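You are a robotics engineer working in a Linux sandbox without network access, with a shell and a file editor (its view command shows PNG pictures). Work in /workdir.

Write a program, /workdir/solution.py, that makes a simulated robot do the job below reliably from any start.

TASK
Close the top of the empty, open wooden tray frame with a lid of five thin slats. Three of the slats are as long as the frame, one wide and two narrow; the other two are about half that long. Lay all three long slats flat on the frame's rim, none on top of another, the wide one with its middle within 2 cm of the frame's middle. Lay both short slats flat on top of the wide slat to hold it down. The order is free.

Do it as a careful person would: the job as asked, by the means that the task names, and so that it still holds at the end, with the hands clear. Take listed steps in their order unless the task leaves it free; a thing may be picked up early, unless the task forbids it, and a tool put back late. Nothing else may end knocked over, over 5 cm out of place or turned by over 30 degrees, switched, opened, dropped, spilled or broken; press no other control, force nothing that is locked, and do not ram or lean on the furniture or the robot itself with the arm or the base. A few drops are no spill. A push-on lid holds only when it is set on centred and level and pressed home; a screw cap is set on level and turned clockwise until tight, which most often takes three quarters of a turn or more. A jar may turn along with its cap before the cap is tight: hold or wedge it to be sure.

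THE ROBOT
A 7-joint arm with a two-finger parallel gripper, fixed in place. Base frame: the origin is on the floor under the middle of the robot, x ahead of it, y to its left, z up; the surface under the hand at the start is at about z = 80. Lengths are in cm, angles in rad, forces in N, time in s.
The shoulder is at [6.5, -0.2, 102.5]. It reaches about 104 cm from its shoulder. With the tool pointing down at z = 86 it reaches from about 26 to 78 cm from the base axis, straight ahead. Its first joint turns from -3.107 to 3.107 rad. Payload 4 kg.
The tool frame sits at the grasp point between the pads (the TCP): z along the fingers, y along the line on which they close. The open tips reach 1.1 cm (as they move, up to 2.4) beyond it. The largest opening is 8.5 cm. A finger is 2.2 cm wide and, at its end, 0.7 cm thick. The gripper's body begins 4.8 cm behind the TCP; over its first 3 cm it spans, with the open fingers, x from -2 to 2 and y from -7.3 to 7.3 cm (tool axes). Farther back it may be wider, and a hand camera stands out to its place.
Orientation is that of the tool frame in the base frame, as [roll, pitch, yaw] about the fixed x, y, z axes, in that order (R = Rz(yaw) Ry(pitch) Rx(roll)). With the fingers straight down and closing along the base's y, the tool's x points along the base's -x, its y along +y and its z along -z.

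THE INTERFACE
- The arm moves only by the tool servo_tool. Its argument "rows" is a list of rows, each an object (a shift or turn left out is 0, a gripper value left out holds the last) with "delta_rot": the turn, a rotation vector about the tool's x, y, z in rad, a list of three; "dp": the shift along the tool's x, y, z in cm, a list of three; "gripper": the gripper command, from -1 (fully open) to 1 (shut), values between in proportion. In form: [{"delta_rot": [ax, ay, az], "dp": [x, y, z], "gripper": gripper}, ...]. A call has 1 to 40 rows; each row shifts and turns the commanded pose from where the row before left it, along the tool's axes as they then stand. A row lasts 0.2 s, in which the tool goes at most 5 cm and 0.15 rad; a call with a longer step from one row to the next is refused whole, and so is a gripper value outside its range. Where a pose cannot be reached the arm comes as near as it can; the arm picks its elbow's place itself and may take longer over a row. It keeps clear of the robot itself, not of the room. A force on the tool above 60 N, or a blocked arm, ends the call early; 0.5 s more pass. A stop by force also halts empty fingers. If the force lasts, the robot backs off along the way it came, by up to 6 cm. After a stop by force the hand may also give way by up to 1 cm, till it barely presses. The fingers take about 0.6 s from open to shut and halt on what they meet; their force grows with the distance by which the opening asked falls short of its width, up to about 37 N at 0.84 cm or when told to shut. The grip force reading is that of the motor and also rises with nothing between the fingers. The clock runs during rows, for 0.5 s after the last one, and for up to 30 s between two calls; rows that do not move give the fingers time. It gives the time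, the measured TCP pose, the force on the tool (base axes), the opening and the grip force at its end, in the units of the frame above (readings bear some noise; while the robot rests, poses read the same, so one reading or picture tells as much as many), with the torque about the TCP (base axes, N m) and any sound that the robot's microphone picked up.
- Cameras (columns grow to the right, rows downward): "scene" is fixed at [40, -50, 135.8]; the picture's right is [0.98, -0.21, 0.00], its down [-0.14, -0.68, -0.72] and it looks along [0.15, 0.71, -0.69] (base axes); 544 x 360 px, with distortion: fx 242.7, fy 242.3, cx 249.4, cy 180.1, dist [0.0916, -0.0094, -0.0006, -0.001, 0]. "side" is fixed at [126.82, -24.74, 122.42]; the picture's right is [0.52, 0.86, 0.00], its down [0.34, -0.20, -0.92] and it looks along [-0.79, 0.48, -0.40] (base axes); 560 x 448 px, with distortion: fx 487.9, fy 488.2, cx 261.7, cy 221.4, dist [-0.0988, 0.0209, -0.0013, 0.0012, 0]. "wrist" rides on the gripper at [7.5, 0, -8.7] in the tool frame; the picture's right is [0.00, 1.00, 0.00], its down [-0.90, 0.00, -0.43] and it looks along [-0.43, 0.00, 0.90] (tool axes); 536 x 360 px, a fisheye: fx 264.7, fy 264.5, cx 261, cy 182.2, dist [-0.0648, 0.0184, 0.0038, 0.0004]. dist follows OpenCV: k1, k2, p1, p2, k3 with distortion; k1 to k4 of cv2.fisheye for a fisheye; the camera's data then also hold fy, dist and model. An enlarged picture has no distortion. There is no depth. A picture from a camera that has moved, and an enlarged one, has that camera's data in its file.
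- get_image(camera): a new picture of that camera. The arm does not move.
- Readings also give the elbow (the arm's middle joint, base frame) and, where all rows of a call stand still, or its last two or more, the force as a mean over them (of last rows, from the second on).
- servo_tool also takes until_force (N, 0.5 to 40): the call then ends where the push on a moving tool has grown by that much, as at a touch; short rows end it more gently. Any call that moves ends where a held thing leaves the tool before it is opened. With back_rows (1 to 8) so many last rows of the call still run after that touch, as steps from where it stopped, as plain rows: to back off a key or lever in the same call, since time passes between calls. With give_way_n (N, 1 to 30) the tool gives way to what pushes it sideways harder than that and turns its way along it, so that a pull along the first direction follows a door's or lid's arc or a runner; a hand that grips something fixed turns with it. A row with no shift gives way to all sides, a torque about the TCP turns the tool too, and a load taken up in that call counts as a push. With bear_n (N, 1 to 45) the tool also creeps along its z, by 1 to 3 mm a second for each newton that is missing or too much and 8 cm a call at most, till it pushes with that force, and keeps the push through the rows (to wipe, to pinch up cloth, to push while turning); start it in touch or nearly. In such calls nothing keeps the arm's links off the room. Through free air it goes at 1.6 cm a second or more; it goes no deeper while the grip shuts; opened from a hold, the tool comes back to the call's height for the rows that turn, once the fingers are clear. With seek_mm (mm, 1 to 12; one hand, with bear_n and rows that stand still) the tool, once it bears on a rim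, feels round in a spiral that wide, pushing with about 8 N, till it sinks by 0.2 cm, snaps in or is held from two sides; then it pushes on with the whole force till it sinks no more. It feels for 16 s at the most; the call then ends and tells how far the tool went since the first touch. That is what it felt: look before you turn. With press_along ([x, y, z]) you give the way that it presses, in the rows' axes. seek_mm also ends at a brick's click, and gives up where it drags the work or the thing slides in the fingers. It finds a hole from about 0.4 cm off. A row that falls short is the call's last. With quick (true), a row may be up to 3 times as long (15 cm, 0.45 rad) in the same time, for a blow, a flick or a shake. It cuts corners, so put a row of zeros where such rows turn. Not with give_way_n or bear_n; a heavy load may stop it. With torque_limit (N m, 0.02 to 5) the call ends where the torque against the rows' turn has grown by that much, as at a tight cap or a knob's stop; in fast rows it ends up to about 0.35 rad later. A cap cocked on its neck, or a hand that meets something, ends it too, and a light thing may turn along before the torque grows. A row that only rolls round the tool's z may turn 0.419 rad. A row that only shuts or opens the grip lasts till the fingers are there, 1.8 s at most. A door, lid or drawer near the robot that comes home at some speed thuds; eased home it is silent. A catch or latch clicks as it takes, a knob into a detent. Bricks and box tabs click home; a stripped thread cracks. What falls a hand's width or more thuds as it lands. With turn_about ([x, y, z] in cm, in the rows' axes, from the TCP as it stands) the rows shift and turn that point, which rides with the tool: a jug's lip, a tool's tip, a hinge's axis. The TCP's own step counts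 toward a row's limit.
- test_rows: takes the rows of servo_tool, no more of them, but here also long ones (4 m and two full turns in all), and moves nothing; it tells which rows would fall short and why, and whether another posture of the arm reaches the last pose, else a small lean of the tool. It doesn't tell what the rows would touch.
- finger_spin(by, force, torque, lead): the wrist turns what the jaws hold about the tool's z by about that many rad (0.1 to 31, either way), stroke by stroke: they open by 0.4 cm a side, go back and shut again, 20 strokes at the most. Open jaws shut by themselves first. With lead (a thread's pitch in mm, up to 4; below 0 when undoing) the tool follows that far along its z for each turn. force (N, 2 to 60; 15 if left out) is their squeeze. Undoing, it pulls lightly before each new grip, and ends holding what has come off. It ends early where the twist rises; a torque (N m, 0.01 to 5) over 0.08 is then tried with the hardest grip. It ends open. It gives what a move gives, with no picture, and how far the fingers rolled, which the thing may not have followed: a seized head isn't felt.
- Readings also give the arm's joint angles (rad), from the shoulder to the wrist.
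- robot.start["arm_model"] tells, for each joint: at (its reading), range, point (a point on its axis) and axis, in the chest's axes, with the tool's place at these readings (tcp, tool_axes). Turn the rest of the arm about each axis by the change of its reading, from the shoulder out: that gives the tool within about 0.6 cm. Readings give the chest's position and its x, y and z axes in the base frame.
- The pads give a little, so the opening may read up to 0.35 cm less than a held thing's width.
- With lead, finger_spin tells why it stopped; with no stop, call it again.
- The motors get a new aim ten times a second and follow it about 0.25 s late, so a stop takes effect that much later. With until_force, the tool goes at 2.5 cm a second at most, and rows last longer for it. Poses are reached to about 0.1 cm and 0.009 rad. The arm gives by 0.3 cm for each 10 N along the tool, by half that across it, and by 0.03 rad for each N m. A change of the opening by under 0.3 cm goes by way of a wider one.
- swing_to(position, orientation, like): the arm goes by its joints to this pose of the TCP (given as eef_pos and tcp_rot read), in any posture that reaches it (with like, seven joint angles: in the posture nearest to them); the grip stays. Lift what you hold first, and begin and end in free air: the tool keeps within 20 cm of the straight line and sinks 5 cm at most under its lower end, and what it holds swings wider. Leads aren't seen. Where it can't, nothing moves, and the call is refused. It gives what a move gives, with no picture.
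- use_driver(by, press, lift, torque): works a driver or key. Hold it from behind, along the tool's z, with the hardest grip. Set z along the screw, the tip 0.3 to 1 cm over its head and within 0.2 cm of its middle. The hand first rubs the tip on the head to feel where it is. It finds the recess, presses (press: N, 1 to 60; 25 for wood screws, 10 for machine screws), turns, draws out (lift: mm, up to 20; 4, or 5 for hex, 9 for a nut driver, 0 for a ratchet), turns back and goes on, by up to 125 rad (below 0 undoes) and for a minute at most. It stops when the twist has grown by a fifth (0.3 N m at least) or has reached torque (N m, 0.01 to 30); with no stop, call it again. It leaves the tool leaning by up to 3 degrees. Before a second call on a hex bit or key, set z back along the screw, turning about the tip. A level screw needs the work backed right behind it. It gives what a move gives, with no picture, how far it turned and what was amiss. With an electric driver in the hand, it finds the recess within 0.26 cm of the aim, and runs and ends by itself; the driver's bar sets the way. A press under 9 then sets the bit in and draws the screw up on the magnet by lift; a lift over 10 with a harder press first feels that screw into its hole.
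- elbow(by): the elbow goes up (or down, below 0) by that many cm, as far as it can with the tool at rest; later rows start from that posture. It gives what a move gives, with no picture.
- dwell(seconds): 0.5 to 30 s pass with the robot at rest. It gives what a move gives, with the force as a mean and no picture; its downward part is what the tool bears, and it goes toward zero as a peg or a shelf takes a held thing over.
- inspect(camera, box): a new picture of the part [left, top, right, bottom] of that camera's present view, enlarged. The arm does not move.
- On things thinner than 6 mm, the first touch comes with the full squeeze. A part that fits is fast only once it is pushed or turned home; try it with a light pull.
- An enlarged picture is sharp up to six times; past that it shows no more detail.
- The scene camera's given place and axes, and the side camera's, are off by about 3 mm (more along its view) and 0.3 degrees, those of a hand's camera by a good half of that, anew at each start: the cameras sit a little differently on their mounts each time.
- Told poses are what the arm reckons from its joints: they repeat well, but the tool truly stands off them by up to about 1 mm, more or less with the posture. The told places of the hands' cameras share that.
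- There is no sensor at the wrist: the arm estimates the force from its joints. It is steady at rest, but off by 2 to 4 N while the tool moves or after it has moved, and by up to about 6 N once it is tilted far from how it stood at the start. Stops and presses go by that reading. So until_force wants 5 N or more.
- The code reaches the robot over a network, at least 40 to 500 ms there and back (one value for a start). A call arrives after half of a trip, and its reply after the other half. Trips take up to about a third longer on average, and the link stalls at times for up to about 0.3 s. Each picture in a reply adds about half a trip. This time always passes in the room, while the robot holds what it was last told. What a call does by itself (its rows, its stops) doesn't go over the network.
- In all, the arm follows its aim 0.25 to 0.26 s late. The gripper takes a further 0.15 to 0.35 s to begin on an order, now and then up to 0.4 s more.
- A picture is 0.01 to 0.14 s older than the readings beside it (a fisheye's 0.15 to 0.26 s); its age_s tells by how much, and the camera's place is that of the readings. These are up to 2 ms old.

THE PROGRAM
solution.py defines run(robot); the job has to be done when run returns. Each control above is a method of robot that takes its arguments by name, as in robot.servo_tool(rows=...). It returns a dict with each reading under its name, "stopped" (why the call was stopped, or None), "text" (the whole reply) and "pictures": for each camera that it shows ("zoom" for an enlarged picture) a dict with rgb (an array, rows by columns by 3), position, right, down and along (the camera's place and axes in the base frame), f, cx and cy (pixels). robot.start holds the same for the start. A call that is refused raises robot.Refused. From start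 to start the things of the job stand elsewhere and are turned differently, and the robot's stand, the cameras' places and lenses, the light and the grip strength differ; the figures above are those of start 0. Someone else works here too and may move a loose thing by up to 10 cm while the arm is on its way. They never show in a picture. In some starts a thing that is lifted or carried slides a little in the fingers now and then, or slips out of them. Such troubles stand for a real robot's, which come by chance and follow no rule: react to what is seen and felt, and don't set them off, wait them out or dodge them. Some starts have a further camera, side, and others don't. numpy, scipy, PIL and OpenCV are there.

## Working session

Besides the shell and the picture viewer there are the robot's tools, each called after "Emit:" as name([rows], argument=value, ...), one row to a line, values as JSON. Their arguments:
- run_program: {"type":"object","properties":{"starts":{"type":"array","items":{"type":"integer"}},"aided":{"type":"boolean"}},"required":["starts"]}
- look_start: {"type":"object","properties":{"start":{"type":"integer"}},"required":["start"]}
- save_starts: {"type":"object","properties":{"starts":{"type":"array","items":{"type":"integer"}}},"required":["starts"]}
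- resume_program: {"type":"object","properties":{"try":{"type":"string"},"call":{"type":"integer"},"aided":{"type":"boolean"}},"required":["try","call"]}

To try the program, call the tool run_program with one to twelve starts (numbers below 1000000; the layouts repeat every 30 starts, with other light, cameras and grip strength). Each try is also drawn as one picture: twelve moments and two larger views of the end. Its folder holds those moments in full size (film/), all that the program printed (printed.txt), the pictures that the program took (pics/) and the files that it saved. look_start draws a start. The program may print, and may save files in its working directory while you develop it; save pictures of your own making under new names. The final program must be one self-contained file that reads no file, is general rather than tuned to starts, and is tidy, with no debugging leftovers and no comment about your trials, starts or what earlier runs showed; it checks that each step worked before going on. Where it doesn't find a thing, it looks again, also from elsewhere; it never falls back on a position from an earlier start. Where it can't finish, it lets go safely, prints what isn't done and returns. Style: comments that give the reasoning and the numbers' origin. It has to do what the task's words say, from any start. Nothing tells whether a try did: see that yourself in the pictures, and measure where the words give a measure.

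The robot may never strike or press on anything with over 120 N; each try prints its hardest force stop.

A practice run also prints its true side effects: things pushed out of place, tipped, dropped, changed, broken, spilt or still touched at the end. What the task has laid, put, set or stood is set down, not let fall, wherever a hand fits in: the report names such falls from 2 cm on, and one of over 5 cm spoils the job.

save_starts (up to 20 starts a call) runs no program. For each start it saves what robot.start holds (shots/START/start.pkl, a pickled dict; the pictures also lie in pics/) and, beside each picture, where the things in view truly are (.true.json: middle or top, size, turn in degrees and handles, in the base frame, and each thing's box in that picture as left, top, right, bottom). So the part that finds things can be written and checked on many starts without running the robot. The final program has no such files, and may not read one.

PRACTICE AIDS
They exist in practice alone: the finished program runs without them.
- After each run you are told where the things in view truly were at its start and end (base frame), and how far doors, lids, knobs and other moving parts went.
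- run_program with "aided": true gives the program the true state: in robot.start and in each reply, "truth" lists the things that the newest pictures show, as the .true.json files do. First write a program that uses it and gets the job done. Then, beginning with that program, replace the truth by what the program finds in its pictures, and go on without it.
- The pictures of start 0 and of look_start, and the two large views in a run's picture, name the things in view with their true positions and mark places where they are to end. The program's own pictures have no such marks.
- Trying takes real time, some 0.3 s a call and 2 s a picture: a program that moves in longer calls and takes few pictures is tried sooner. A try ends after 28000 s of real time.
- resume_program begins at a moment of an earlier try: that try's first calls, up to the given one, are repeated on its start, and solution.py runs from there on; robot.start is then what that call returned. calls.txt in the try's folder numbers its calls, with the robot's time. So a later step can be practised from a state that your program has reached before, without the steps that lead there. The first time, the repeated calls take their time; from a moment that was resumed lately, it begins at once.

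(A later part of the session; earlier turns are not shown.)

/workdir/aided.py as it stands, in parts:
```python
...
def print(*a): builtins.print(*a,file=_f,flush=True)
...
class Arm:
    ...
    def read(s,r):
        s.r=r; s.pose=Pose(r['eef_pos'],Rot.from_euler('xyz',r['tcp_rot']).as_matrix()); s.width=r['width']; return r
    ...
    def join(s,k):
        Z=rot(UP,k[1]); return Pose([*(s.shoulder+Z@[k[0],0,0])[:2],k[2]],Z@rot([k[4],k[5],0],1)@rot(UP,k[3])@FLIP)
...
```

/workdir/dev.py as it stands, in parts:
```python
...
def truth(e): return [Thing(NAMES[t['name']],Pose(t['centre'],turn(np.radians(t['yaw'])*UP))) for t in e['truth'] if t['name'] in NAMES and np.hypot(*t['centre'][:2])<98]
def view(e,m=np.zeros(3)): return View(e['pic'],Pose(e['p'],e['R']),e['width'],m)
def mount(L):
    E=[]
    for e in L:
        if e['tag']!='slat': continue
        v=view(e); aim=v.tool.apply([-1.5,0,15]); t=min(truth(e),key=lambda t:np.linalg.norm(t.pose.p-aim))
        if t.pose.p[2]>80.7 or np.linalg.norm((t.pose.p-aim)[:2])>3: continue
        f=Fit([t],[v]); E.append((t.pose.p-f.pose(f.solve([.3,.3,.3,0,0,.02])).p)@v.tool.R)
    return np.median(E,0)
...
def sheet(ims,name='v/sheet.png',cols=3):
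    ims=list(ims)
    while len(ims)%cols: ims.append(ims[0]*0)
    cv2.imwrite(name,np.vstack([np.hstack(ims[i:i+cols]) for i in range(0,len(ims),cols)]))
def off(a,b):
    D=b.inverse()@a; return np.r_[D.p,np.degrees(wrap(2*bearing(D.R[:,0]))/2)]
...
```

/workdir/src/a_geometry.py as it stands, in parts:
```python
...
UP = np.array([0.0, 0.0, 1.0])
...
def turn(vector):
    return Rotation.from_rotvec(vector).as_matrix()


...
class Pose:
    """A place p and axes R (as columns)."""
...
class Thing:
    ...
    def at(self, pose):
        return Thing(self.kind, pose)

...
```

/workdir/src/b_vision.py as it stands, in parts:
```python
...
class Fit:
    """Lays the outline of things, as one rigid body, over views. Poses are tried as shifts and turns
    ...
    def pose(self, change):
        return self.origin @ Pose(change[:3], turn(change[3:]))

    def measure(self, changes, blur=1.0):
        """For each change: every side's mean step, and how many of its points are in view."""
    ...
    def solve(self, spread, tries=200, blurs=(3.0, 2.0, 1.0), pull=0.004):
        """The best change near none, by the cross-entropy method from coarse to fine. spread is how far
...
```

```bash
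cd /workdir && cat t1.py t2.py t3.py sheet.py show.py
```

```text
exec(open('dev.py').read())
L=pickle.load(open('runs/006_start0/log.pkl','rb'))
sheet([draw(view(L[i]),truth(L[i])) for i in (1,6,10)])
for d in sorted(glob.glob('runs/007*/log.pkl')):
    L=pickle.load(open(d,'rb'))
    for e in L[:3]:
        v=view(e); T=truth(e); t0=time.time(); out=[]
        for kind in SIZES:
            proto=Thing(kind,Pose([0,0,80+SIZES[kind][2]/2]))
            c=np.array([6,0,0])+65*np.r_[(e['p']-[6,0,0])[:2]/np.linalg.norm((e['p']-[6,0,0])[:2]),0]
            tr=[];fa=[]
            for P in flat_matches(v,[proto],c,48,8):
                f=Fit([proto.at(P)],[v]); ch=f.solve([.2,.2,0,0,0,.02],tries=50,blurs=(1.0,)); q=f.quality(ch); P=f.pose(ch)
                ok=[t for t in T if t.kind==kind and np.linalg.norm(t.pose.p-P.p)<1.2]
                (tr if ok else fa).append((round(f.score(ch[None])[0],2),round(q[1],2)))
            out.append(f"{kind[:2]} T"+' '.join('%.2f/%.2f'%x for x in tr)+" F%.2f/%.2f"%max(fa,key=lambda x:x[0]+x[1]))
        print(d[9:16],'%.1fs'%(time.time()-t0),' | '.join(out))
exec(open('dev.py').read())
rng=np.random.default_rng(1)
for d in sorted(glob.glob('runs/007*/log.pkl')):
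    L=pickle.load(open(d,'rb')); print(d)
    for i,e in enumerate(L):
        if e['tag'] not in('slat','frame'): continue
        v=view(e); T=truth(e); tool=Pose(e['p'],e['R']); aim=tool.apply([-1.5,0,15])
        t=min([t for t in T if (t.kind=='frame')==(e['tag']=='frame')],key=lambda t:np.linalg.norm(t.pose.p-aim))
        if t.pose.p[2]>82.4 or np.linalg.norm((t.pose.p-aim)[:2])>3: continue
        g=t.at(t.pose@Pose([*rng.normal(0,.3,2),0],turn(UP*rng.normal(0,.02))))
        t0=time.time()
        f=Fit([g],[v],[o for o in T if o is not t]); ch=f.solve([.5,.5,0,0,0,.04]); P=f.pose(ch)
        f6=Fit([t.at(P)],[v],[o for o in T if o is not t]); c6=f6.solve([.2,.2,.4,.05,.02,.01],blurs=(2,1,1))
        print(f'  {i:2d} {t.kind:6s} err tool',((P.p-t.pose.p)@tool.R)[:2],'yaw %.1f'%off(P,t.pose)[3],'q',np.array(f.quality(ch)),'6dof z %.2f'%c6[2],np.degrees(c6[3:5]),'%.2fs'%(time.time()-t0))
exec(open('dev.py').read())
ims=[]
for d in sorted(glob.glob('runs/007*/log.pkl')):
    L=pickle.load(open(d,'rb'))
    if len(L)<20: continue
    m=mount(L); print(d,m)
    for i,e in enumerate(L):
        if e['tag']=='slat':
            v=view(e); aim=v.tool.apply([-1.5,0,15]); t0=min(truth(e),key=lambda t:np.linalg.norm(t.pose.p-aim))
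        if e['tag']=='lifted':
            v=view(e,m); t=min(truth(e),key=lambda t:np.linalg.norm(t.pose.p-v.tool.p)); 
            y=v.tool.R[:,1]; u=np.cross(y,UP)*-1; u/=np.linalg.norm(u); P=Pose(t.pose.p,np.c_[u,np.cross(UP,u),UP]); H=v.tool.inverse()@P; H.p[1]=0
        if e['tag']!='carried' or e['width']<4: continue
        v=view(e,m); T=truth(e); t=min(T,key=lambda t:np.linalg.norm(t.pose.p-v.tool.p)+(9 if t.pose.p[2]<88 else 0))
        tt=[x for x in e['truth'] if np.allclose(x['centre'],t.pose.p)][0]
        g=t.at(v.tool@H)
        f=Fit([g],[v],either_way=True); ch=f.solve([.5,0,.4,0,.05,0],tries=400); P=f.pose(ch)
        asm=[o for o in T if o.kind=='frame']+[o for o in T if 85<o.pose.p[2]<87]
        fa=Fit(asm,[v],[t.at(P)]); ca=fa.solve([.2,.2,0,0,0,.015])
        print(f'  {i:2d} {t.kind:6s} err',(P.p-t.pose.p)@g.pose.R,'ch',ch[[0,2]],'tilt %.1f vs %d'%(np.degrees(P.slope),tt['tilt']),'q',np.array(f.quality(ch)),np.array(f.quality(ch*0)),'| asm',ca[[0,1]],'%.1f'%np.degrees(ca[5]),np.array(fa.quality(ca)),(fa.measure(ca[None])[1]>=5).sum())
import pickle,sys,numpy as np,cv2
L=pickle.load(open(sys.argv[1]+'/log.pkl','rb'))
idx=[int(a) for a in sys.argv[2:]] or range(len(L))
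ims=[]
for i in idx:
    im=L[i]['pic']['rgb'][:,:,::-1].copy(); cv2.putText(im,f"{i} {L[i]['tag']}",(5,20),0,0.6,(0,255,255),2); ims.append(im)
while len(ims)%3: ims.append(ims[0]*0)
cv2.imwrite('v/sheet.png',np.vstack([np.hstack(ims[i:i+3]) for i in range(0,len(ims),3)]))
print([(i,l['tag']) for i,l in enumerate(L)])
import pickle, json, numpy as np, cv2
for s in range(30):
    d=pickle.load(open(f'shots/{s}/start.pkl','rb'))
    print(s, d['eef_pos'], d['tcp_rot'], d['chest position'], d['arm_model']['point'][1], {c:(p['rgb'].shape[:2], p['f'], p['model'], np.round(p['position'])) for c,p in d['pictures'].items()})
    T={}
    for c in d['pictures']:
        for t in json.load(open(f'shots/{s}/pics/000_{c}.true.json'))['things']:
            T.setdefault((t['name'],tuple(t['centre'])),[t,[]])[1].append(c)
    for k,(t,cs) in sorted(T.items()):
        print('    ',t['name'],t['centre'],t['size'],t['yaw'],'r=%.0f'%np.hypot(*t['centre'][:2]),''.join(c[:2]+' ' for c in cs))
```

```bash
cd /workdir && python3 sheet.py runs/007_start2 0 1 2 3 4 5 6 7 8 && ls runs/007_start2 && cat runs/007_start2/trace.txt | head -60
```

```text
[(0, 'survey'), (1, 'survey'), (2, 'survey'), (3, 'frame'), (4, 'slat'), (5, 'lifted'), (6, 'carried'), (7, 'lid'), (8, 'slat'), (9, 'lifted'), (10, 'lost'), (11, 'slat'), (12, 'lifted'), (13, 'carried'), (14, 'lid'), (15, 'lid'), (16, 'slat'), (17, 'lifted'), (18, 'lost'), (19, 'slat'), (20, 'lifted'), (21, 'carried'), (22, 'lid'), (23, 'lid'), (24, 'slat'), (25, 'lifted'), (26, 'carried'), (27, 'lid'), (28, 'slat'), (29, 'lifted'), (30, 'carried'), (31, 'lid')]
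calls.txt
film
film.png
log.pkl
pics
printed.txt
solution.py
trace.txt
survey   t=9 err [ 0.01 -0.01 -0.01] [-0.     0.002 -0.002] w 8.51 0.0 F [0.5, 1.1, -0.9] q [ 1.3  0.1  0.2  1.2 -0.   1.4  0. ]  []
survey   t=12 err [0.02 0.01 0.04] [ 0.004 -0.     0.007] w 8.51 0.0 F [0.6, 0.8, 0.1] q [ 0.8  0.1  0.5  1.3 -0.1  1.4  0.1]  []
survey   t=15 err [0.04 0.03 0.06] [ 0.005 -0.005 -0.001] w 8.51 0.0 F [-0.2, 0.8, 0.2] q [ 0.4  0.1  0.9  1.3 -0.1  1.4  0.1]  []
view     t=19 err [0.01 0.05 0.  ] [-0.002 -0.003  0.   ] w 8.51 0.1 F [0.3, 1.8, 0.9] q [ 1.2  0.3  0.5  1.7 -0.1  1.2 -1.3]  []
view     t=23 err [ 0.08  0.02 -0.05] [-0.005  0.    -0.002] w 8.51 0.1 F [0.6, -0.4, 0.4] q [ 0.5  0.8  0.2  1.  -0.1  1.4  0.4]  []
SLAT narrow [59.  26.2 80.6] 0
grip [3.5        0.         1.79553321] 0.0
hover    t=25 err [0.13 0.05 0.12] [ 0.002 -0.003 -0.002] w 6.44 0.1 F [0.0, 0.0, 1.5] q [ 0.5  0.9  0.2  1.  -0.1  1.2  0.4]  []
down     t=27 err [ 0.03 -0.09 -0.03] [ 0.004 -0.002 -0.002] w 6.4 0.0 F [0.9, 1.1, 1.1] q [ 0.6  0.9  0.2  1.1 -0.2  1.1  0.4]  []
grip     t=29 err [-0.01  0.01  0.05] [ 0. -0.  0.] w 4.59 34.1 F [0.0, 0.2, 0.7] q [ 0.6  0.9  0.2  1.1 -0.2  1.1  0.4]  []
lift     t=31 err [ 0.   -0.02  0.08] [ 0. -0. -0.] w 4.59 34.1 F [0.5, 1.0, -0.7] q [ 0.5  0.9  0.2  1.  -0.1  1.3  0.4]  []
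roll 0.0
carry    t=35 err [ 0.02 -0.05 -0.02] [-0.003 -0.001  0.004] w 4.59 34.1 F [0.1, -0.3, -0.5] q [ 1.1  0.5  0.6  1.7 -0.3  1.  -1.2]  []
near     t=36 err [-0.04 -0.05 -0.04] [-0.003 -0.001  0.004] w 4.59 34.2 F [-0.5, 0.6, 0.1] q [ 1.1  0.5  0.6  1.8 -0.3  0.9 -1.1]  []
touch    t=38 err [ 0.04 -0.06  0.27] [ 0.002 -0.001 -0.002] w 4.59 34.0 F [-0.2, 0.2, 4.8] q [ 1.1  0.6  0.5  1.8 -0.4  0.9 -1.1]  []
grip     t=40 err [ 0.   -0.02 -0.03] [-0. -0.  0.] w 5.08 0.1 F [0.1, 0.4, 0.1] q [ 1.1  0.6  0.5  1.8 -0.4  0.9 -1.1]  []
rise     t=42 err [-0.06 -0.07 -0.04] [ 0.001 -0.001  0.   ] w 5.08 0.1 F [-0.6, 0.2, -0.2] q [ 1.1  0.5  0.6  1.7 -0.3  1.  -1.2]  []
view     t=43 err [ 0.04 -0.04 -0.02] [ 0.003  0.    -0.004] w 8.48 0.1 F [-0.2, 0.3, 0.5] q [ 1.2  0.3  0.6  1.7 -0.2  1.2 -1.3]  []
LAID narrow [0.06 5.17 2.9 ] want [0, 5.3, 2.9] tilt 0
view     t=50 err [-0.02 -0.   -0.1 ] [-0.005  0.003  0.002] w 8.51 0.0 F [0.7, 1.3, -0.1] q [ 1.4  0.7 -0.2  1.2  0.1  1.3  0.8]  []
SLAT wide [11.7 53.6 80.6] 0
grip [3.5        0.         1.50874254] 0.0
hover    t=52 err [-0.03  0.02 -0.09] [-0.006  0.003 -0.   ] w 7.79 0.1 F [0.2, -0.1, 0.9] q [ 1.4  0.8 -0.2  1.3  0.1  1.   0.8]  []
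down     t=53 err [0.02 0.02 0.  ] [-0.  0. -0.] w 7.79 0.0 F [-0.1, 0.5, 0.3] q [ 1.4  0.8 -0.2  1.4  0.1  1.   0.7]  []
grip     t=55 err [-0.    0.03  0.03] [0.001 0.001 0.   ] w 6.01 33.4 F [0.4, -0.3, 3.4] q [ 1.4  0.8 -0.2  1.4  0.1  1.   0.7]  []
lift     t=58 err [ 0.02 -0.02  0.04] [ 0.007 -0.002  0.002] w 0.0 27.0 F [0.5, -0.2, -0.4] q [ 1.4  0.7 -0.2  1.3  0.1  1.2  0.8] stopped in row 6: the held thing left the tool; the commanded pose is now the measured one []
   TRUTH MOVED wide [11.7 53.6 89.6] -> {'name': 'wide slat', 'centre': [11.4, 53.5, 80.6], 'size': [23.6, 6.0, 1.2], 'yaw': 134.0, 'tilt': 0, 'foot_top_z': [80.0, 81.2]}
LOST
view     t=60 err [ 0.05  0.01 -0.01] [0.    0.005 0.001] w 8.51 0.1 F [-0.6, 0.3, 0.5] q [ 1.4  0.6 -0.2  1.2  0.1  1.3  0.8]  []
SLAT wide [11.4 53.5 80.6] 0
grip [3.5        0.         1.50874254] 0.0
hover    t=62 err [-0.03  0.09 -0.05] [-0.004 -0.002  0.002] w 7.85 0.0 F [-1.2, 0.7, 1.5] q [ 1.4  0.8 -0.2  1.3  0.1  1.   0.7]  []
down     t=64 err [-0.03  0.08 -0.03] [-0.003 -0.001  0.003] w 7.85 0.0 F [0.0, 0.8, 1.0] q [ 1.4  0.8 -0.2  1.4  0.2  1.   0.7]  []
grip     t=66 err [-0.03  0.04 -0.02] [ 0.001 -0.002 -0.007] w 6.01 33.4 F [-0.6, -0.3, -0.4] q [ 1.4  0.8 -0.2  1.4  0.2  1.   0.7]  []
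lift     t=67 err [-0.01 -0.05 -0.07] [ 0. -0. -0.] w 6.01 33.6 F [-0.1, 1.0, -0.8] q [ 1.4  0.7 -0.2  1.3  0.1  1.2  0.7]  []
roll 0.0
carry    t=73 err [ 0.    0.03 -0.1 ] [-0.     0.001 -0.001] w 6.01 33.5 F [0.0, 0.6, 0.4] q [ 1.2  0.4  0.7  2.  -0.3  0.9 -1.1]  []
near     t=75 err [-0.04 -0.02 -0.  ] [-0.     0.001 -0.   ] w 6.01 33.7 F [-0.7, -0.2, -0.3] q [ 1.2  0.4  0.6  2.  -0.3  0.8 -1.1]  []
touch    t=78 err [0.01 0.01 0.27] [ 0.004 -0.005 -0.   ] w 6.01 33.2 F [-0.7, -0.3, 1.8] q [ 1.1  0.4  0.6  2.  -0.4  0.8 -1. ] stopped in row 10: the force on the tool changed by as much as was asked; the commanded po []
grip     t=80 err [0.01 0.   0.  ] [-0.003  0.008 -0.001] w 6.53 0.2 F [-0.1, 0.4, 1.0] q [ 1.1  0.5  0.6  2.  -0.4  0.8 -1. ]  []
rise     t=81 err [-0.02 -0.03  0.04] [ 0.    -0.     0.002] w 6.53 0.1 F [-0.6, -0.4, -0.5] q [ 1.2  0.3  0.7  1.9 -0.3  1.  -1.1]  []
view     t=83 err [-0.02 -0.01 -0.04] [-0.001  0.004  0.002] w 8.51 0.0 F [-0.3, 0.8, 0.0] q [ 1.3  0.3  0.7  1.7 -0.2  1.2 -1.3]  []
LAID wide [ 0.04 -1.98  2.9 ] want [0, -1.9, 2.9] tilt 0
shove tilt 0.0 dist 1.9845870264826004
shove0   t=87 err [ 0.04 -0.03  0.02] [-0.003  0.007  0.   ] w 7.52 0.2 F [-0.1, -0.1, 0.2] q [ 1.1  0.3  0.4  2.1 -0.1  0.8  0.2]  []
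shove1   t=89 err [-0.01 -0.01 -0.01] [ 0.002 -0.001  0.   ] w 7.52 0.0 F [-0.2, 1.0, 0.1] q [ 1.1  0.3  0.3  2.2 -0.2  0.7  0.2]  []
shove2   t=91 err [-0.05  0.01  0.02] [0. 0. 0.] w 7.52 0.2 F [-2.0, -0.4, -0.2] q [ 1.1  0.4  0.4  2.1 -0.2  0.7  0.3]  []
shove3   t=93 err [-0.01 -0.02  0.05] [ 0.001 -0.001 -0.002] w 7.52 0.1 F [0.1, 0.9, 0.1] q [ 1.1  0.2  0.4  2.  -0.1  1.   0.2]  []
view     t=97 err [0.04 0.01 0.  ] [-0.004  0.004  0.002] w 8.51 0.0 F [-0.7, 0.4, -0.1] q [ 1.3  0.3  0.7  1.7 -0.2  1.2 -1.3]  []
PUSHED wide [-0.01 -0.14  2.9 ] want 0
view     t=101 err [-0.04 -0.08  0.06] [-0.002  0.001  0.002] w 8.51 0.1 F [0.0, 0.1, -0.5] q [ 0.3  1.   0.5  0.5 -0.4  1.7 -0.4]  []
SLAT narrow [70.9 11.7 80.6] 0
grip [-3.50000000e+00  4.28626380e-16  1.79553321e+00] 0.0
hover    t=103 err [0.   0.01 0.06] [-0.002  0.001  0.002] w 6.4 0.0 F [-0.5, 0.4, 0.2] q [ 0.3  1.1  0.5  0.6 -0.5  1.5 -0.3]  []
down     t=105 err [-0.02 -0.01 -0.04] [-0.001  0.002  0.002] w 6.4 0.1 F [0.7, -1.1, -0.4] q [ 0.3  1.2  0.5  0.7 -0.5  1.4 -0.3]  []
grip     t=107 err [ 0.   -0.02  0.07] [-0.001 -0.002  0.   ] w 4.59 33.9 F [0.5, 1.5, 0.5] q [ 0.3  1.2  0.5  0.7 -0.5  1.4 -0.3]  []
lift     t=109 err [ 0.03 -0.17 -0.08] [ 0.001 -0.003 -0.002] w 0.0 18.0 F [1.1, -0.1, -0.2] q [ 0.3  1.1  0.5  0.5 -0.4  1.6 -0.4] stopped in row 7: the held thing left the tool; the commanded pose is now the measured one []
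   TRUTH MOVED narrow [70.7 11.5 89.5] -> {'name': 'long slat', 'centre': [71.0, 11.4, 80.6], 'size': [23.6, 4.6, 1.2], 'yaw': 160.0, 'tilt': 0, 'foot_top_z': [80.0, 81.2]}
LOST
view     t=111 err [ 0.    0.07 -0.02] [-0.002 -0.001  0.   ] w 8.51 0.0 F [0.6, -0.2, 0.2] q [ 0.3  1.   0.5  0.5 -0.4  1.7 -0.4]  []
```

View /workdir/v/sheet.png

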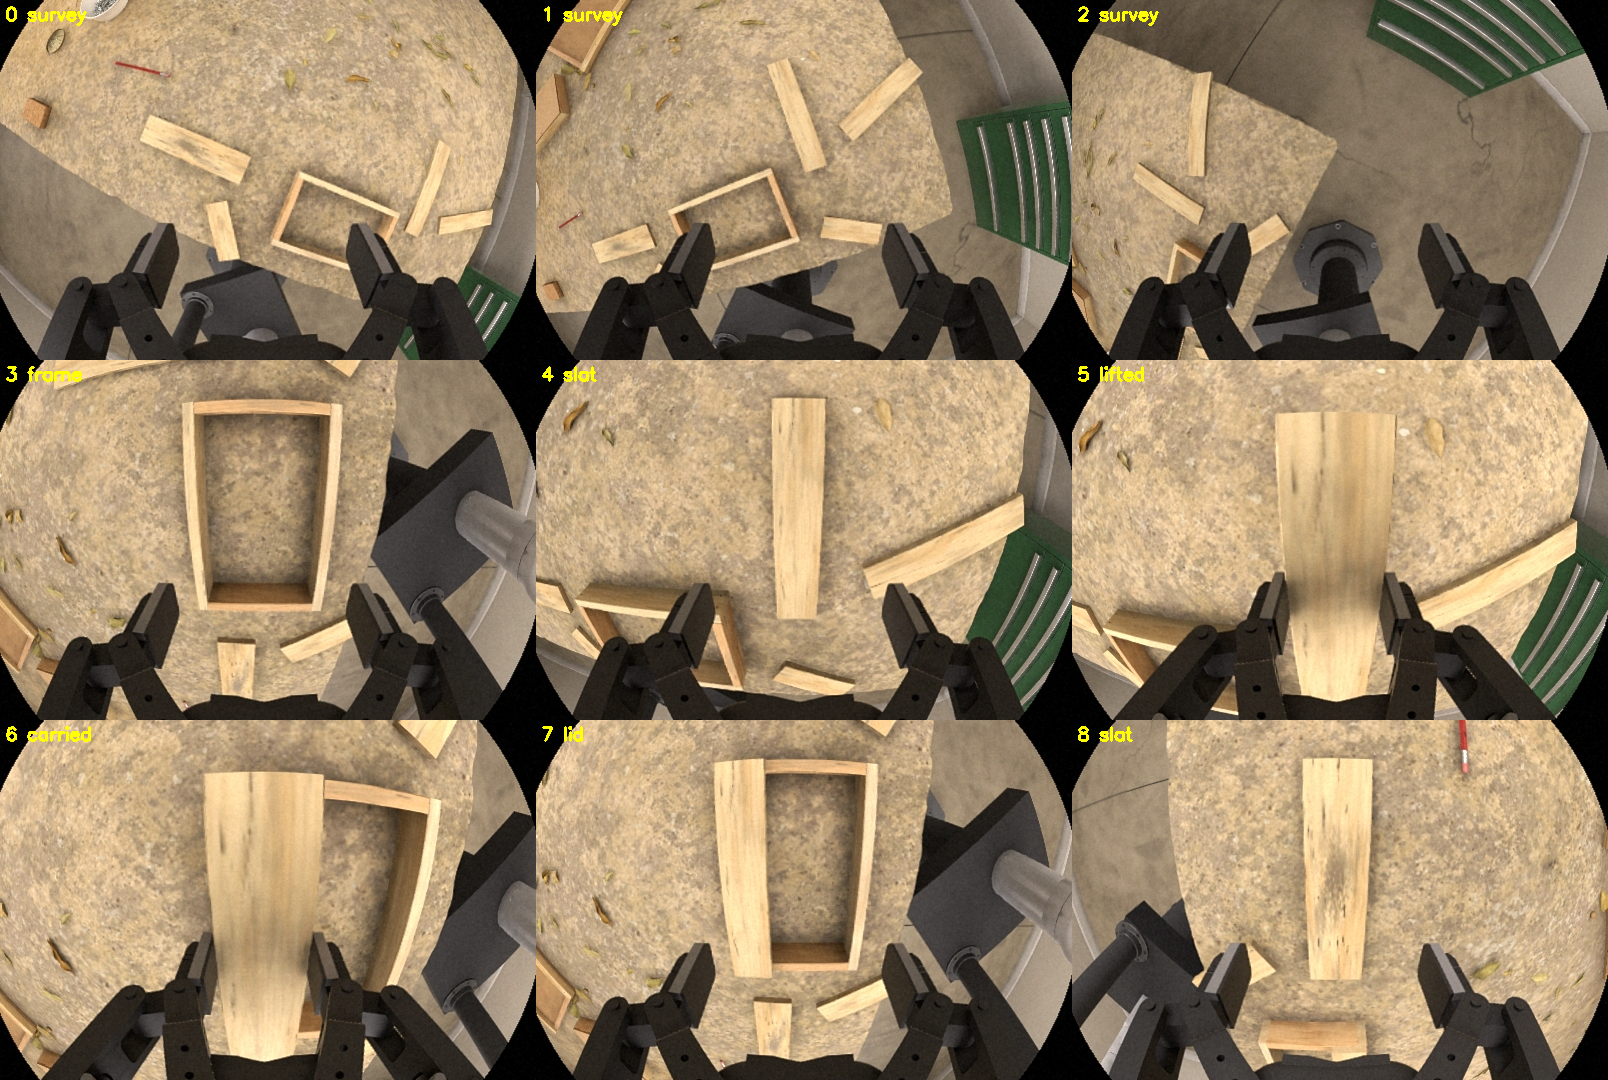

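```bash
cd /workdir && cat > lay.py <<'E'
import pickle, json, numpy as np
def layout(s):
    d=pickle.load(open(f'shots/{s}/start.pkl','rb')); T={}
    for c in d['pictures']:
        for t in json.load(open(f'shots/{s}/pics/000_{c}.true.json'))['things']:
            T.setdefault((t['name'],tuple(t['centre'])),t)
    return d,list(T.values())
if __name__=='__main__':
  names=set()
  for s in range(30):
    d,T=layout(s); out=[]
    for t in sorted(T,key=lambda t:t['name']):
        names.add((t['name']))
        if 'slat' in t['name'] or t['name']=='tray frame':
            c=np.array(t['centre']); az=np.degrees(np.arctan2(c[1],c[0]-6)); r=np.hypot(c[1],c[0]-6)
            if r<95: out.append(f"{t['name'][0]}({r:.0f},{az:.0f},{(t['yaw']-az+90)%180-90:.0f})")
    print(s,np.round(d['eef_pos']),'q7 %.1f'%d['joint angles'][6],' '.join(out))
  print(names); print(d.keys()); print(d['arm_model'])
E
python3 lay.py
```

```text
0 [ 18.  42. 100.] q7 1.8 l(82,14,56) l(63,-4,62) s(49,5,-45) s(41,37,-42) t(57,39,-84) w(45,86,49)
1 [  9.  44. 103.] q7 1.6 l(64,10,-86) l(45,5,-44) s(33,43,33) s(35,68,-89) t(53,48,-89) w(61,77,58)
2 [ 46.  -7. 105.] q7 2.5 l(66,10,-29) l(59,26,20) s(37,8,-81) s(36,82,-2) t(39,46,-88) w(54,84,51)
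3 [50. 15. 99.] q7 2.4 l(76,6,37) l(48,-9,-17) s(35,18,-48) s(37,59,27) t(55,38,-73) w(45,98,37)
4 [ 35.  29. 103.] q7 2.3 l(73,11,65) l(53,26,-75) s(44,20,-35) s(41,50,-19) t(67,37,-84) w(55,67,68)
5 [ 38.  27. 100.] q7 2.4 l(71,-15,46) l(41,-14,73) s(40,29,-60) s(52,44,59) t(59,20,70) w(72,46,44)
6 [ 37.  27. 103.] q7 2.4 l(70,7,-50) l(47,8,36) s(44,23,36) s(41,56,-34) t(58,34,-79) w(54,63,72)
7 [ 53. -13. 102.] q7 -2.6 l(73,12,42) l(56,2,-44) s(46,-0,-45) s(40,74,1) t(57,39,-84) w(64,83,52)
8 [ 29.  34. 109.] q7 2.1 l(81,12,79) l(63,1,30) s(53,13,-39) s(65,49,-14) t(67,34,-81) w(51,69,66)
9 [51. -4. 99.] q7 -2.7 l(68,8,-6) l(45,15,27) s(41,27,18) s(42,46,-55) t(58,43,-81) w(60,71,64)
10 [ 46.   4. 103.] q7 2.6 l(82,16,58) l(60,24,1) s(40,23,-66) s(40,49,-73) t(57,44,-89) w(51,81,54)
11 [ 33.  33. 106.] q7 2.2 l(87,13,45) l(58,5,-11) s(50,21,41) s(43,52,8) t(62,40,-85) w(45,80,55)
12 [ 54.   4. 102.] q7 2.7 l(75,10,-46) l(53,10,-48) s(46,-1,-60) s(41,62,-4) t(57,39,-84) w(78,69,66)
13 [ 44.  12. 102.] q7 2.4 l(84,14,-59) l(58,-8,-14) s(30,49,89) s(38,73,-54) t(54,31,-59) w(74,67,68)
14 [ 42.  20. 108.] q7 2.5 l(63,1,-74) l(51,15,29) s(43,43,48) s(62,63,-56) t(62,40,-85) w(49,77,58)
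15 [ 43.  16. 105.] q7 2.6 l(71,-16,19) l(30,-4,-37) s(36,40,-76) s(58,57,20) t(57,30,55) w(78,47,43)
16 [ 35.  29. 103.] q7 2.3 l(66,12,-40) l(43,14,4) s(32,28,23) s(48,86,19) t(37,59,65) w(58,72,63)
17 [ 29.  35. 106.] q7 2.1 l(72,7,-33) l(47,3,-56) s(36,30,17) s(36,54,-38) t(59,40,-88) w(52,79,56)
18 [ 14.  44. 103.] q7 1.7 l(66,10,-31) l(56,-2,-66) s(39,18,15) s(43,71,90) t(52,39,-84) w(58,65,70)
19 [ 44.  13. 108.] q7 2.4 l(56,-6,-41) l(44,10,36) s(44,35,63) s(30,54,65) t(67,30,-70) w(53,76,59)
20 [ 23.  40. 100.] q7 1.9 l(72,12,-59) l(53,4,-12) s(37,57,62) s(56,65,-63) t(55,40,-83) w(69,87,48)
21 [ 27.  37. 100.] q7 2.1 l(83,12,63) l(57,7,-52) s(46,3,58) s(39,41,-72) t(57,39,-84) w(73,73,62)
22 [ 33.  41. 100.] q7 2.2 l(77,13,29) l(58,13,46) s(51,33,13) s(60,54,82) t(67,35,-80) w(41,65,70)
23 [ 26.  33. 102.] q7 2.1 l(71,12,-47) l(62,-4,49) s(35,33,-67) s(36,68,17) t(52,39,-84) w(55,86,49)
24 [ 21.  41. 108.] q7 1.9 l(83,13,-52) l(57,10,78) s(42,38,7) s(44,23,43) t(67,34,7) w(56,75,60)
25 [ 46.   1. 108.] q7 2.4 l(83,11,62) l(60,-7,-73) s(40,17,64) s(62,42,-20) t(65,27,30) w(74,75,60)
26 [54. -4. 99.] q7 -2.7 l(73,13,-82) l(51,9,-16) s(43,33,53) s(47,77,30) t(61,43,-81) w(64,81,54)
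27 [ 54.   1. 101.] q7 2.7 l(87,-42,35) l(64,-53,69) s(36,-28,53) s(36,17,-57) t(57,-15,-75) w(52,39,51)
28 [ 12.  44. 103.] q7 1.7 l(70,7,22) l(61,20,19) s(41,9,-47) s(49,59,-0) t(54,37,-70) w(77,69,66)
29 [ 48.  29. 101.] q7 2.4 l(84,11,32) l(63,-0,-23) s(40,11,-76) s(55,63,-8) t(54,39,-85) w(56,91,44)
{'dry leaf', 'pencil', 'wide slat', 'tray frame', 'long slat', 'short slat'}
dict_keys(['stopped', 'text', 'time_s', 'eef_pos', 'tcp_rot', 'wrist_force', 'torque', 'width', 'finger_force', 'joint angles', 'elbow', 'chest position', 'chest axes', 'pictures', 'arm_model'])
{'at': [0.44925, 0.5229, -0.25325, 1.30865, 0.12881, 1.32488, 2.4398], 'range': [[-3.05433, 3.05433], [-2.19911, 2.19911], [-3.05433, 3.05433], [0.03491, 2.53073], [-3.05433, 3.05433], [-2.04204, 2.04204], [-3.05433, 3.05433]], 'point': [[6.0, 0.0, -12.84], [6.23, -0.48, 0.0], [15.97, 3.51, 18.23], [25.05, 8.56, 36.53], [40.1, 22.11, 31.56], [47.94, 28.75, 28.99], [47.94, 28.78, 12.24]], 'axis': [[0.0, 0.0, 1.0], [-0.4343, 0.9008, 0.0], [-0.4499, -0.2169, -0.8663], [-0.6159, 0.7778, 0.1251], [-0.7412, -0.626, 0.2425], [-0.6451, 0.7641, 0.0005], [-0.0005, -0.0011, 1.0]], 'slides': [False, False, False, False, False, False, False], 'tcp': [47.95, 28.8, -1.96], 'tool_axes': [[-1.0, 0.0006, -0.0005], [0.0006, 1.0, 0.0011], [0.0005, 0.0011, -1.0]]}
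```

```bash
cd /workdir && cat > t4.py <<'E'
exec(open('dev.py').read())
ims=[]
rng=np.random.default_rng(0)
for d in sorted(glob.glob('runs/00[67]*/log.pkl')):
    L=pickle.load(open(d,'rb'))
    if len(L)<20: continue
    m=mount(L); print(d,m)
    lids=[i for i,e in enumerate(L) if e['tag']=='lid']
    for i in lids:
        e=L[i]; v=view(e,m); T=truth(e); out=[]
        for t in T:
            if t.pose.p[2]<84: continue
            others=[o for o in T if o is not t]
            g=t.at(t.pose@Pose([*rng.normal(0,.2,2),0],turn(UP*rng.normal(0,.01))))
            f=Fit([g],[v],others); ch=f.solve([.4,.4,0,0,0,.03]); P=f.pose(ch); me,ct=f.measure(ch[None])
            out.append(f"{t.kind[:2]} {off(P,t.pose)[[0,1,3]].round(1)} {me[0].round(1)}")
        print('  ',i,' | '.join(out[-3:]))
    ims.append(L[lids[-1]]['pic']['rgb'][:,:,::-1])
sheet(ims[:9])
E
python3 t4.py
```

```text
runs/006_start0/log.pkl [ 0.15 -0.07  0.09]
   7 na [ 0.  -0.1 -0.3] [0.8 0.6 0.9 0.8]
   11 na [-0.  -0.1 -0.3] [0.9 0.6 1.  0.8] | wi [ 0.  -0.1 -0.1] [1.  0.4 0.9 0.9]
   12 na [-0.   0.1 -0.1] [0.8 0.6 0.9 0.8] | wi [-0.  -0.1  0.1] [0.9 0.4 0.9 0.8]
   16 na [ 0.  -0.   0.6] [0.9 0.8 1.  0.7] | na [-0.1  0.1 -0.3] [0.7 0.6 0.8 0.8] | wi [-0.  -0.1 -0.1] [0.9 0.4 0.9 0.9]
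   17 na [-0.   0.2 -0.1] [0.8 0.8 0.9 0.7] | na [-0.   0.1 -0.3] [0.7 0.6 0.9 0.8] | wi [-0.  -0.1 -0.2] [0.5 0.5 0.6 0.8]
   21 na [-0.   0.1 -0.5] [0.8 0.6 0.9 0.8] | wi [-0.2  0.4  2.4] [-0.3  0.5  0.6  0.2] | sh [-0.1  0.   0.2] [0.8 0.8 0.9 0.8]
   25 wi [0.1 0.5 0.2] [-0.2  0.2  0.8  0.5] | sh [-0.2 -0.1  0.3] [0.9 0.7 0.8 0.9] | sh [-0.1  0.   0.2] [0.8 0.9 0.9 0.9]
runs/007_start11/log.pkl [ 0.04 -0.01 -0.16]
   7 na [-0.2  0.2  0. ] [0.9 0.8 0.8 0.6]
   13 na [-0.1  0.1  0.2] [0.9 0.9 0.8 0.6] | wi [ 0.1 -0.   0.2] [0.9 0.3 0.9 0.9]
   14 na [-0.3  0.1  0.2] [0.8 0.8 0.7 0.5] | wi [ 0.1 -0.3  0.4] [0.7 0.3 0.7 0.9]
   18 na [ 0.1  0.  -0.3] [1.  0.6 0.7 0.8] | na [-0.3  0.   0. ] [0.8 0.9 0.7 0.6] | wi [ 0.1 -0.3  0.2] [0.7 0.3 0.9 0.9]
   19 na [ 0.2 -0.2 -0.7] [0.7 0.5 0.7 0.9] | na [-0.2  0.1 -0. ] [0.8 0.9 0.7 0.6] | wi [ 0.1  1.3 -0.9] [0.2 0.4 0.2 0.9]
   23 na [-0.1  0.1 -0.3] [0.8 0.9 0.8 0.6] | wi [-0.1  1.1 -2.8] [0.1 0.5 0.2 0.5] | sh [-0.2  0.1 -0.1] [0.8 0.9 0.9 0.7]
   27 wi [-0.   0.6  0. ] [-0.2  0.3  0.8  0.2] | sh [-0.   0.1  1.1] [0.8 0.4 0.9 0.4] | sh [-0.3  0.1 -0. ] [0.8 0.8 0.9 0.5]
runs/007_start13/log.pkl [-0.33 -0.02  0.11]
   7 na [ 0.  -0.1 -0.1] [0.9 0.7 0.9 0.8]
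   14 na [ 0.  -0.  -0.2] [0.9 0.7 0.9 0.8] | wi [ 0.  -0.1 -0.3] [1.  0.5 0.9 0.9]
   15 na [-0.1  0.1  0. ] [0.6 0.7 0.9 0.8] | wi [ 0.  -0.1  0.4] [0.8 0.5 0.8 0.9]
   20 na [-0.1 -0.1  0.3] [1.  0.6 0.8 0.8] | na [-0.1  0.1 -0. ] [0.6 0.7 0.8 0.8] | wi [ 0.  -0.1  0.3] [0.8 0.5 0.9 0.9]
   21 na [-0.  -0.1 -0.1] [0.7 0.6 0.7 0.8] | na [-0.   0.1  0.1] [0.6 0.7 0.8 0.8] | wi [ 0.  -0.4  2.5] [0.4 0.5 0.  0.9]
   25 na [-0.   0.1 -0.3] [0.6 0.7 0.8 0.8] | wi [-0.1 -0.7 -1.1] [ 0.5  0.6 -0.1  0.1] | sh [-0.  -0.1  0.5] [0.9 0.7 0.9 0.8]
   33 wi [0.  0.9 1.2] [-0.   0.2  0.5  0.6] | sh [-0.  -0.1  0.2] [0.9 0.9 0.9 0.9] | sh [ 0.1 -0.  -0.3] [0.8 0.9 0.8 0.8]
runs/007_start16/log.pkl [ 0.15 -0.11 -0.03]
   7 na [ 0.   0.1 -0. ] [0.9 0.9 0.9 0.8]
   11 na [-0.   0.1  0. ] [1.  0.9 0.9 0.8] | wi [-0.   0.  -0.1] [0.9 0.9 1.  0.9]
   12 na [-0.  0.  0.] [0.6 0.9 0.8 0.8] | wi [ 0.1  0.3 -0.1] [0.7 0.8 0.4 0.9]
   16 na [ 0.   0.  -0.2] [1.  0.8 0.8 0.8] | na [-0.  -0.   0.3] [0.7 0.9 0.8 0.8] | wi [ 0.   0.3 -0.1] [0.8 0.8 0.5 0.9]
   17 na [ 0.  -0.1 -0.3] [0.8 0.8 0.6 0.8] | na [-0.  -0.   0.1] [0.7 0.9 0.8 0.8] | wi [ 0.1  1.4 -0.8] [-0.   0.9  0.2  0.9]
   21 na [-0. -0.  0.] [0.8 0.9 0.8 0.8] | wi [ 0.   0.6 -1.1] [-0.1  0.5  0.4  0.9] | sh [-0.4 -0.   0. ] [0.9 0.8 0.8 0.7]
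   25 wi [ 0.1  0.8 -0.1] [-0.3  0.5  0.9  0.6] | sh [ 0.  -0.  -0.3] [0.9 0.9 0.8 0.9] | sh [-0.   0.   0.6] [0.8 0.9 0.9 0.8]
runs/007_start2/log.pkl [ 0.13 -0.11 -0.09]
   7 na [-0.   0.1 -0.3] [0.9 0.8 0.9 0.8]
   14 na [-0.   0.2 -0.3] [0.9 0.8 1.  0.8] | wi [0.  0.2 0.2] [1.  0.7 1.  0.9]
   15 na [-0.   0.3 -0.3] [0.6 0.7 0.8 0.9] | wi [0.1 0.  0. ] [0.8 0.6 0.8 0.9]
   22 na [-0.  -0.2 -0.3] [0.9 0.8 1.  0.8] | na [ 0.   0.3 -0.2] [0.7 0.8 0.8 0.8] | wi [ 0.1 -0.  -0.1] [0.8 0.6 0.9 0.9]
   23 na [ 0.1 -0.  -0.3] [0.6 0.9 0.8 0.8] | na [ 0.   0.3 -0.3] [0.6 0.8 0.8 0.9] | wi [ 0.1  0.2 -0.4] [-0.1  0.6  0.6  0.9]
   27 na [ 0.   0.2 -0.6] [0.8 0.8 0.8 0.9] | wi [0.1 0.7 2.4] [-0.2  0.6  0.6  0.4] | sh [-0.   0.1 -0.3] [0.9 0.7 0.9 0.9]
   31 wi [0.1 1.1 0.1] [-0.2  0.2  0.7  0.5] | sh [ 0.  -0.1 -0.1] [0.9 0.9 0.9 0.8] | sh [0.  0.2 0.1] [0.9 0.9 0.9 0.8]
runs/007_start24/log.pkl [-0.1   0.26 -0.09]
   10 na [-0.  -0.   0.7] [0.9 0.8 0.9 0.6]
   14 na [0.  0.  0.5] [0.9 0.8 1.  0.6] | wi [ 0.  -0.  -0.3] [1.  0.6 1.  0.8]
   15 na [ 0.   0.1 -0. ] [0.6 0.8 0.8 0.5] | wi [ 0.   0.1 -0.2] [0.7 0.7 0.9 0.9]
   19 na [ 0.  -0.  -0.1] [1.  0.8 0.8 0.7] | na [-0.   0.1  0.1] [0.7 0.8 0.8 0.6] | wi [ 0.   0.2 -0. ] [0.9 0.7 0.9 0.9]
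   20 na [ 0.  -0.1 -0.1] [0.8 0.8 0.6 0.7] | na [-0.   0.1 -0. ] [0.6 0.8 0.8 0.6] | wi [-0.   0.3  0.7] [-0.3  0.7  0.3  0.9]
   24 na [-0.   0.1 -0.1] [0.6 0.8 0.8 0.5] | wi [ 0.  -0.5  3.8] [0.3 0.2 0.  0.8] | sh [ 0.  -0.1  0. ] [0.8 0.7 0.9 0.9]
   28 wi [0.9 0.7 0.2] [-0.1  0.2  0.9  0.4] | sh [ 0. -0.  0.] [0.8 0.6 0.9 0.9] | sh [-0.   0.   0.6] [0.8 0.9 0.9 0.8]
runs/007_start27/log.pkl [-0.35  0.24 -0.21]
   7 na [ 0.1  0.2 -0.4] [0.9 0.9 0.9 0.7]
   11 na [ 0.2  0.1 -0.3] [1.  0.9 0.9 0.6] | wi [-0.2 -0.  -0.1] [0.9 0.4 0.9 0.9]
   12 na [ 0.1 -0.1  0. ] [0.7 0.9 0.7 0.6] | wi [-0.2 -0.2  0.2] [0.6 0.4 0.7 0.9]
   16 na [ 0.1 -0.   0.5] [0.9 0.8 1.  0.8] | na [ 0.1 -0.  -0.3] [0.6 0.9 0.7 0.7] | wi [-0.3 -0.2 -0.3] [0.4 0.3 0.8 0.9]
   17 na [ 0.1  0.2 -0.3] [0.6 0.8 0.9 0.7] | na [ 0.1  0.  -0.1] [0.6 0.9 0.7 0.7] | wi [-0.2  0.2 -1.5] [-0.3  0.4  0.5  0.9]
   21 na [ 0.1  0.  -0.5] [0.8 0.9 0.8 0.6] | wi [-0.3  0.5  0.5] [-0.1  0.4  0.5  0.5] | sh [0.1 0.  0.2] [0.8 0.9 0.9 0.7]
   25 wi [-0.4  0.5 -0.4] [-0.1  0.3  0.8  0.2] | sh [ 0.1  0.  -0.1] [0.8 0.9 0.9 0.9] | sh [ 0.   0.  -0.1] [0.8 0.9 0.9 0.7]
runs/007_start4/log.pkl [-0.18  0.09  0.  ]
   7 na [ 0.1 -0.1 -0.3] [0.9 0.7 0.9 0.8]
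   14 na [-0.   0.  -0.5] [0.9 0.7 0.9 0.8] | wi [ 0.   0.  -0.1] [1.  0.5 0.9 0.9]
   15 na [ 0.1  0.1 -1.1] [0.8 0.6 0.9 0.8] | wi [-0.  -0.1 -0.1] [0.9 0.5 0.9 0.9]
   19 na [-0.1 -0.1  0.1] [1.  0.5 0.8 0.8] | na [-0.1  0.  -1.2] [0.8 0.7 0.9 0.8] | wi [-0.  -0.1 -0.1] [0.9 0.5 0.9 0.9]
   20 na [ 0.1 -0.2 -0.5] [0.7 0.3 0.7 0.8] | na [-0.   0.  -0.2] [0.8 0.6 0.9 0.8] | wi [ 0.1 -0.1  0.6] [ 0.8  0.5 -0.2  0.9]
   31 na [ 0.   0.  -0.3] [0.7 0.7 0.9 0.8] | wi [0.  0.  4.2] [0.3 0.5 0.2 0.1] | sh [ 0.  -0.1 -0.1] [0.8 0.7 0.9 0.8]
   35 wi [ 0.2 -0.6 -0. ] [ 0.8  0.2 -0.2  0.5] | sh [ 0.  -0.   0.3] [0.8 0.6 0.8 0.9] | sh [ 0.1 -0.1  0.1] [0.9 0.9 0.9 0.8]
runs/007_start5/log.pkl [-0.08  0.13  0.02]
   7 na [-0.   0.1  0.2] [0.9 0.8 0.9 0.4]
   13 na [-0.2  0.   0.2] [0.9 0.8 0.9 0.5] | wi [ 0.1  0.  -0.3] [1.  0.5 0.9 0.9]
   14 na [-0.1  0.1  0. ] [0.8 0.8 0.9 0.5] | wi [ 0.1  0.2 -0.3] [0.8 0.6 0.8 0.9]
   18 na [ 0.  0. -0.] [1.  0.8 0.8 0.6] | na [-0.1  0.2  0.2] [0.8 0.8 0.9 0.4] | wi [ 0.1  0.2 -0.2] [0.9 0.5 0.9 0.9]
   19 na [ 0.1 -0.2 -0. ] [0.8 0.8 0.7 0.7] | na [-0.1  0.1  0.1] [0.8 0.8 0.9 0.4] | wi [ 0.1  0.5 -2.1] [-0.2  0.6  0.4  0.9]
   26 na [-0.1 -0.   0.1] [0.8 0.8 0.9 0.3] | wi [ 0.1  0.4 -1.8] [-0.4  0.4  0.7  0.9] | sh [ 0.  -0.  -0.1] [0.8 0.7 0.8 0.9]
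   30 wi [0.2 0.8 0.2] [-0.3  0.2  0.9  0.4] | sh [-0.  -0.  -0.3] [0.8 0.6 0.9 0.9] | sh [-0.1 -0.1  0.1] [0.9 0.8 0.9 0.9]
runs/007_start8/log.pkl [-0.04  0.07  0.05]
   7 na [0.  0.  0.1] [0.9 0.8 0.9 0.5]
   11 na [ 0.   0.  -0.1] [0.9 0.8 0.9 0.5] | wi [ 0.   0.  -0.1] [ 0.9 -0.3  0.9  0.9]
   12 na [ 0.  -0.1 -0.4] [0.9 0.8 0.8 0.5] | wi [ 0.1 -0.1  0.8] [ 0.8 -0.3  0.9  0.9]
   17 na [-0.1  0.  -0.3] [0.9 0.8 1.  0. ] | na [-0.  -0.1 -0.5] [0.9 0.8 0.8 0.5] | wi [ 0.1 -0.1  0.7] [ 0.8 -0.3  0.9  0.9]
   18 na [-0.2  0.2  0.3] [ 0.7  0.8  0.7 -0. ] | na [-0.  -0.1 -0.5] [0.9 0.8 0.8 0.5] | wi [ 0.1 -0.   0.6] [ 0.5 -0.3  0.3  0.9]
   22 na [-0.1 -0.1 -0.5] [0.9 0.8 0.8 0.6] | wi [-0.4  1.2 -2.2] [0.1 0.3 0.1 0.2] | sh [-0.1 -0.   0.4] [0.9 0.8 0.9 0.7]
```

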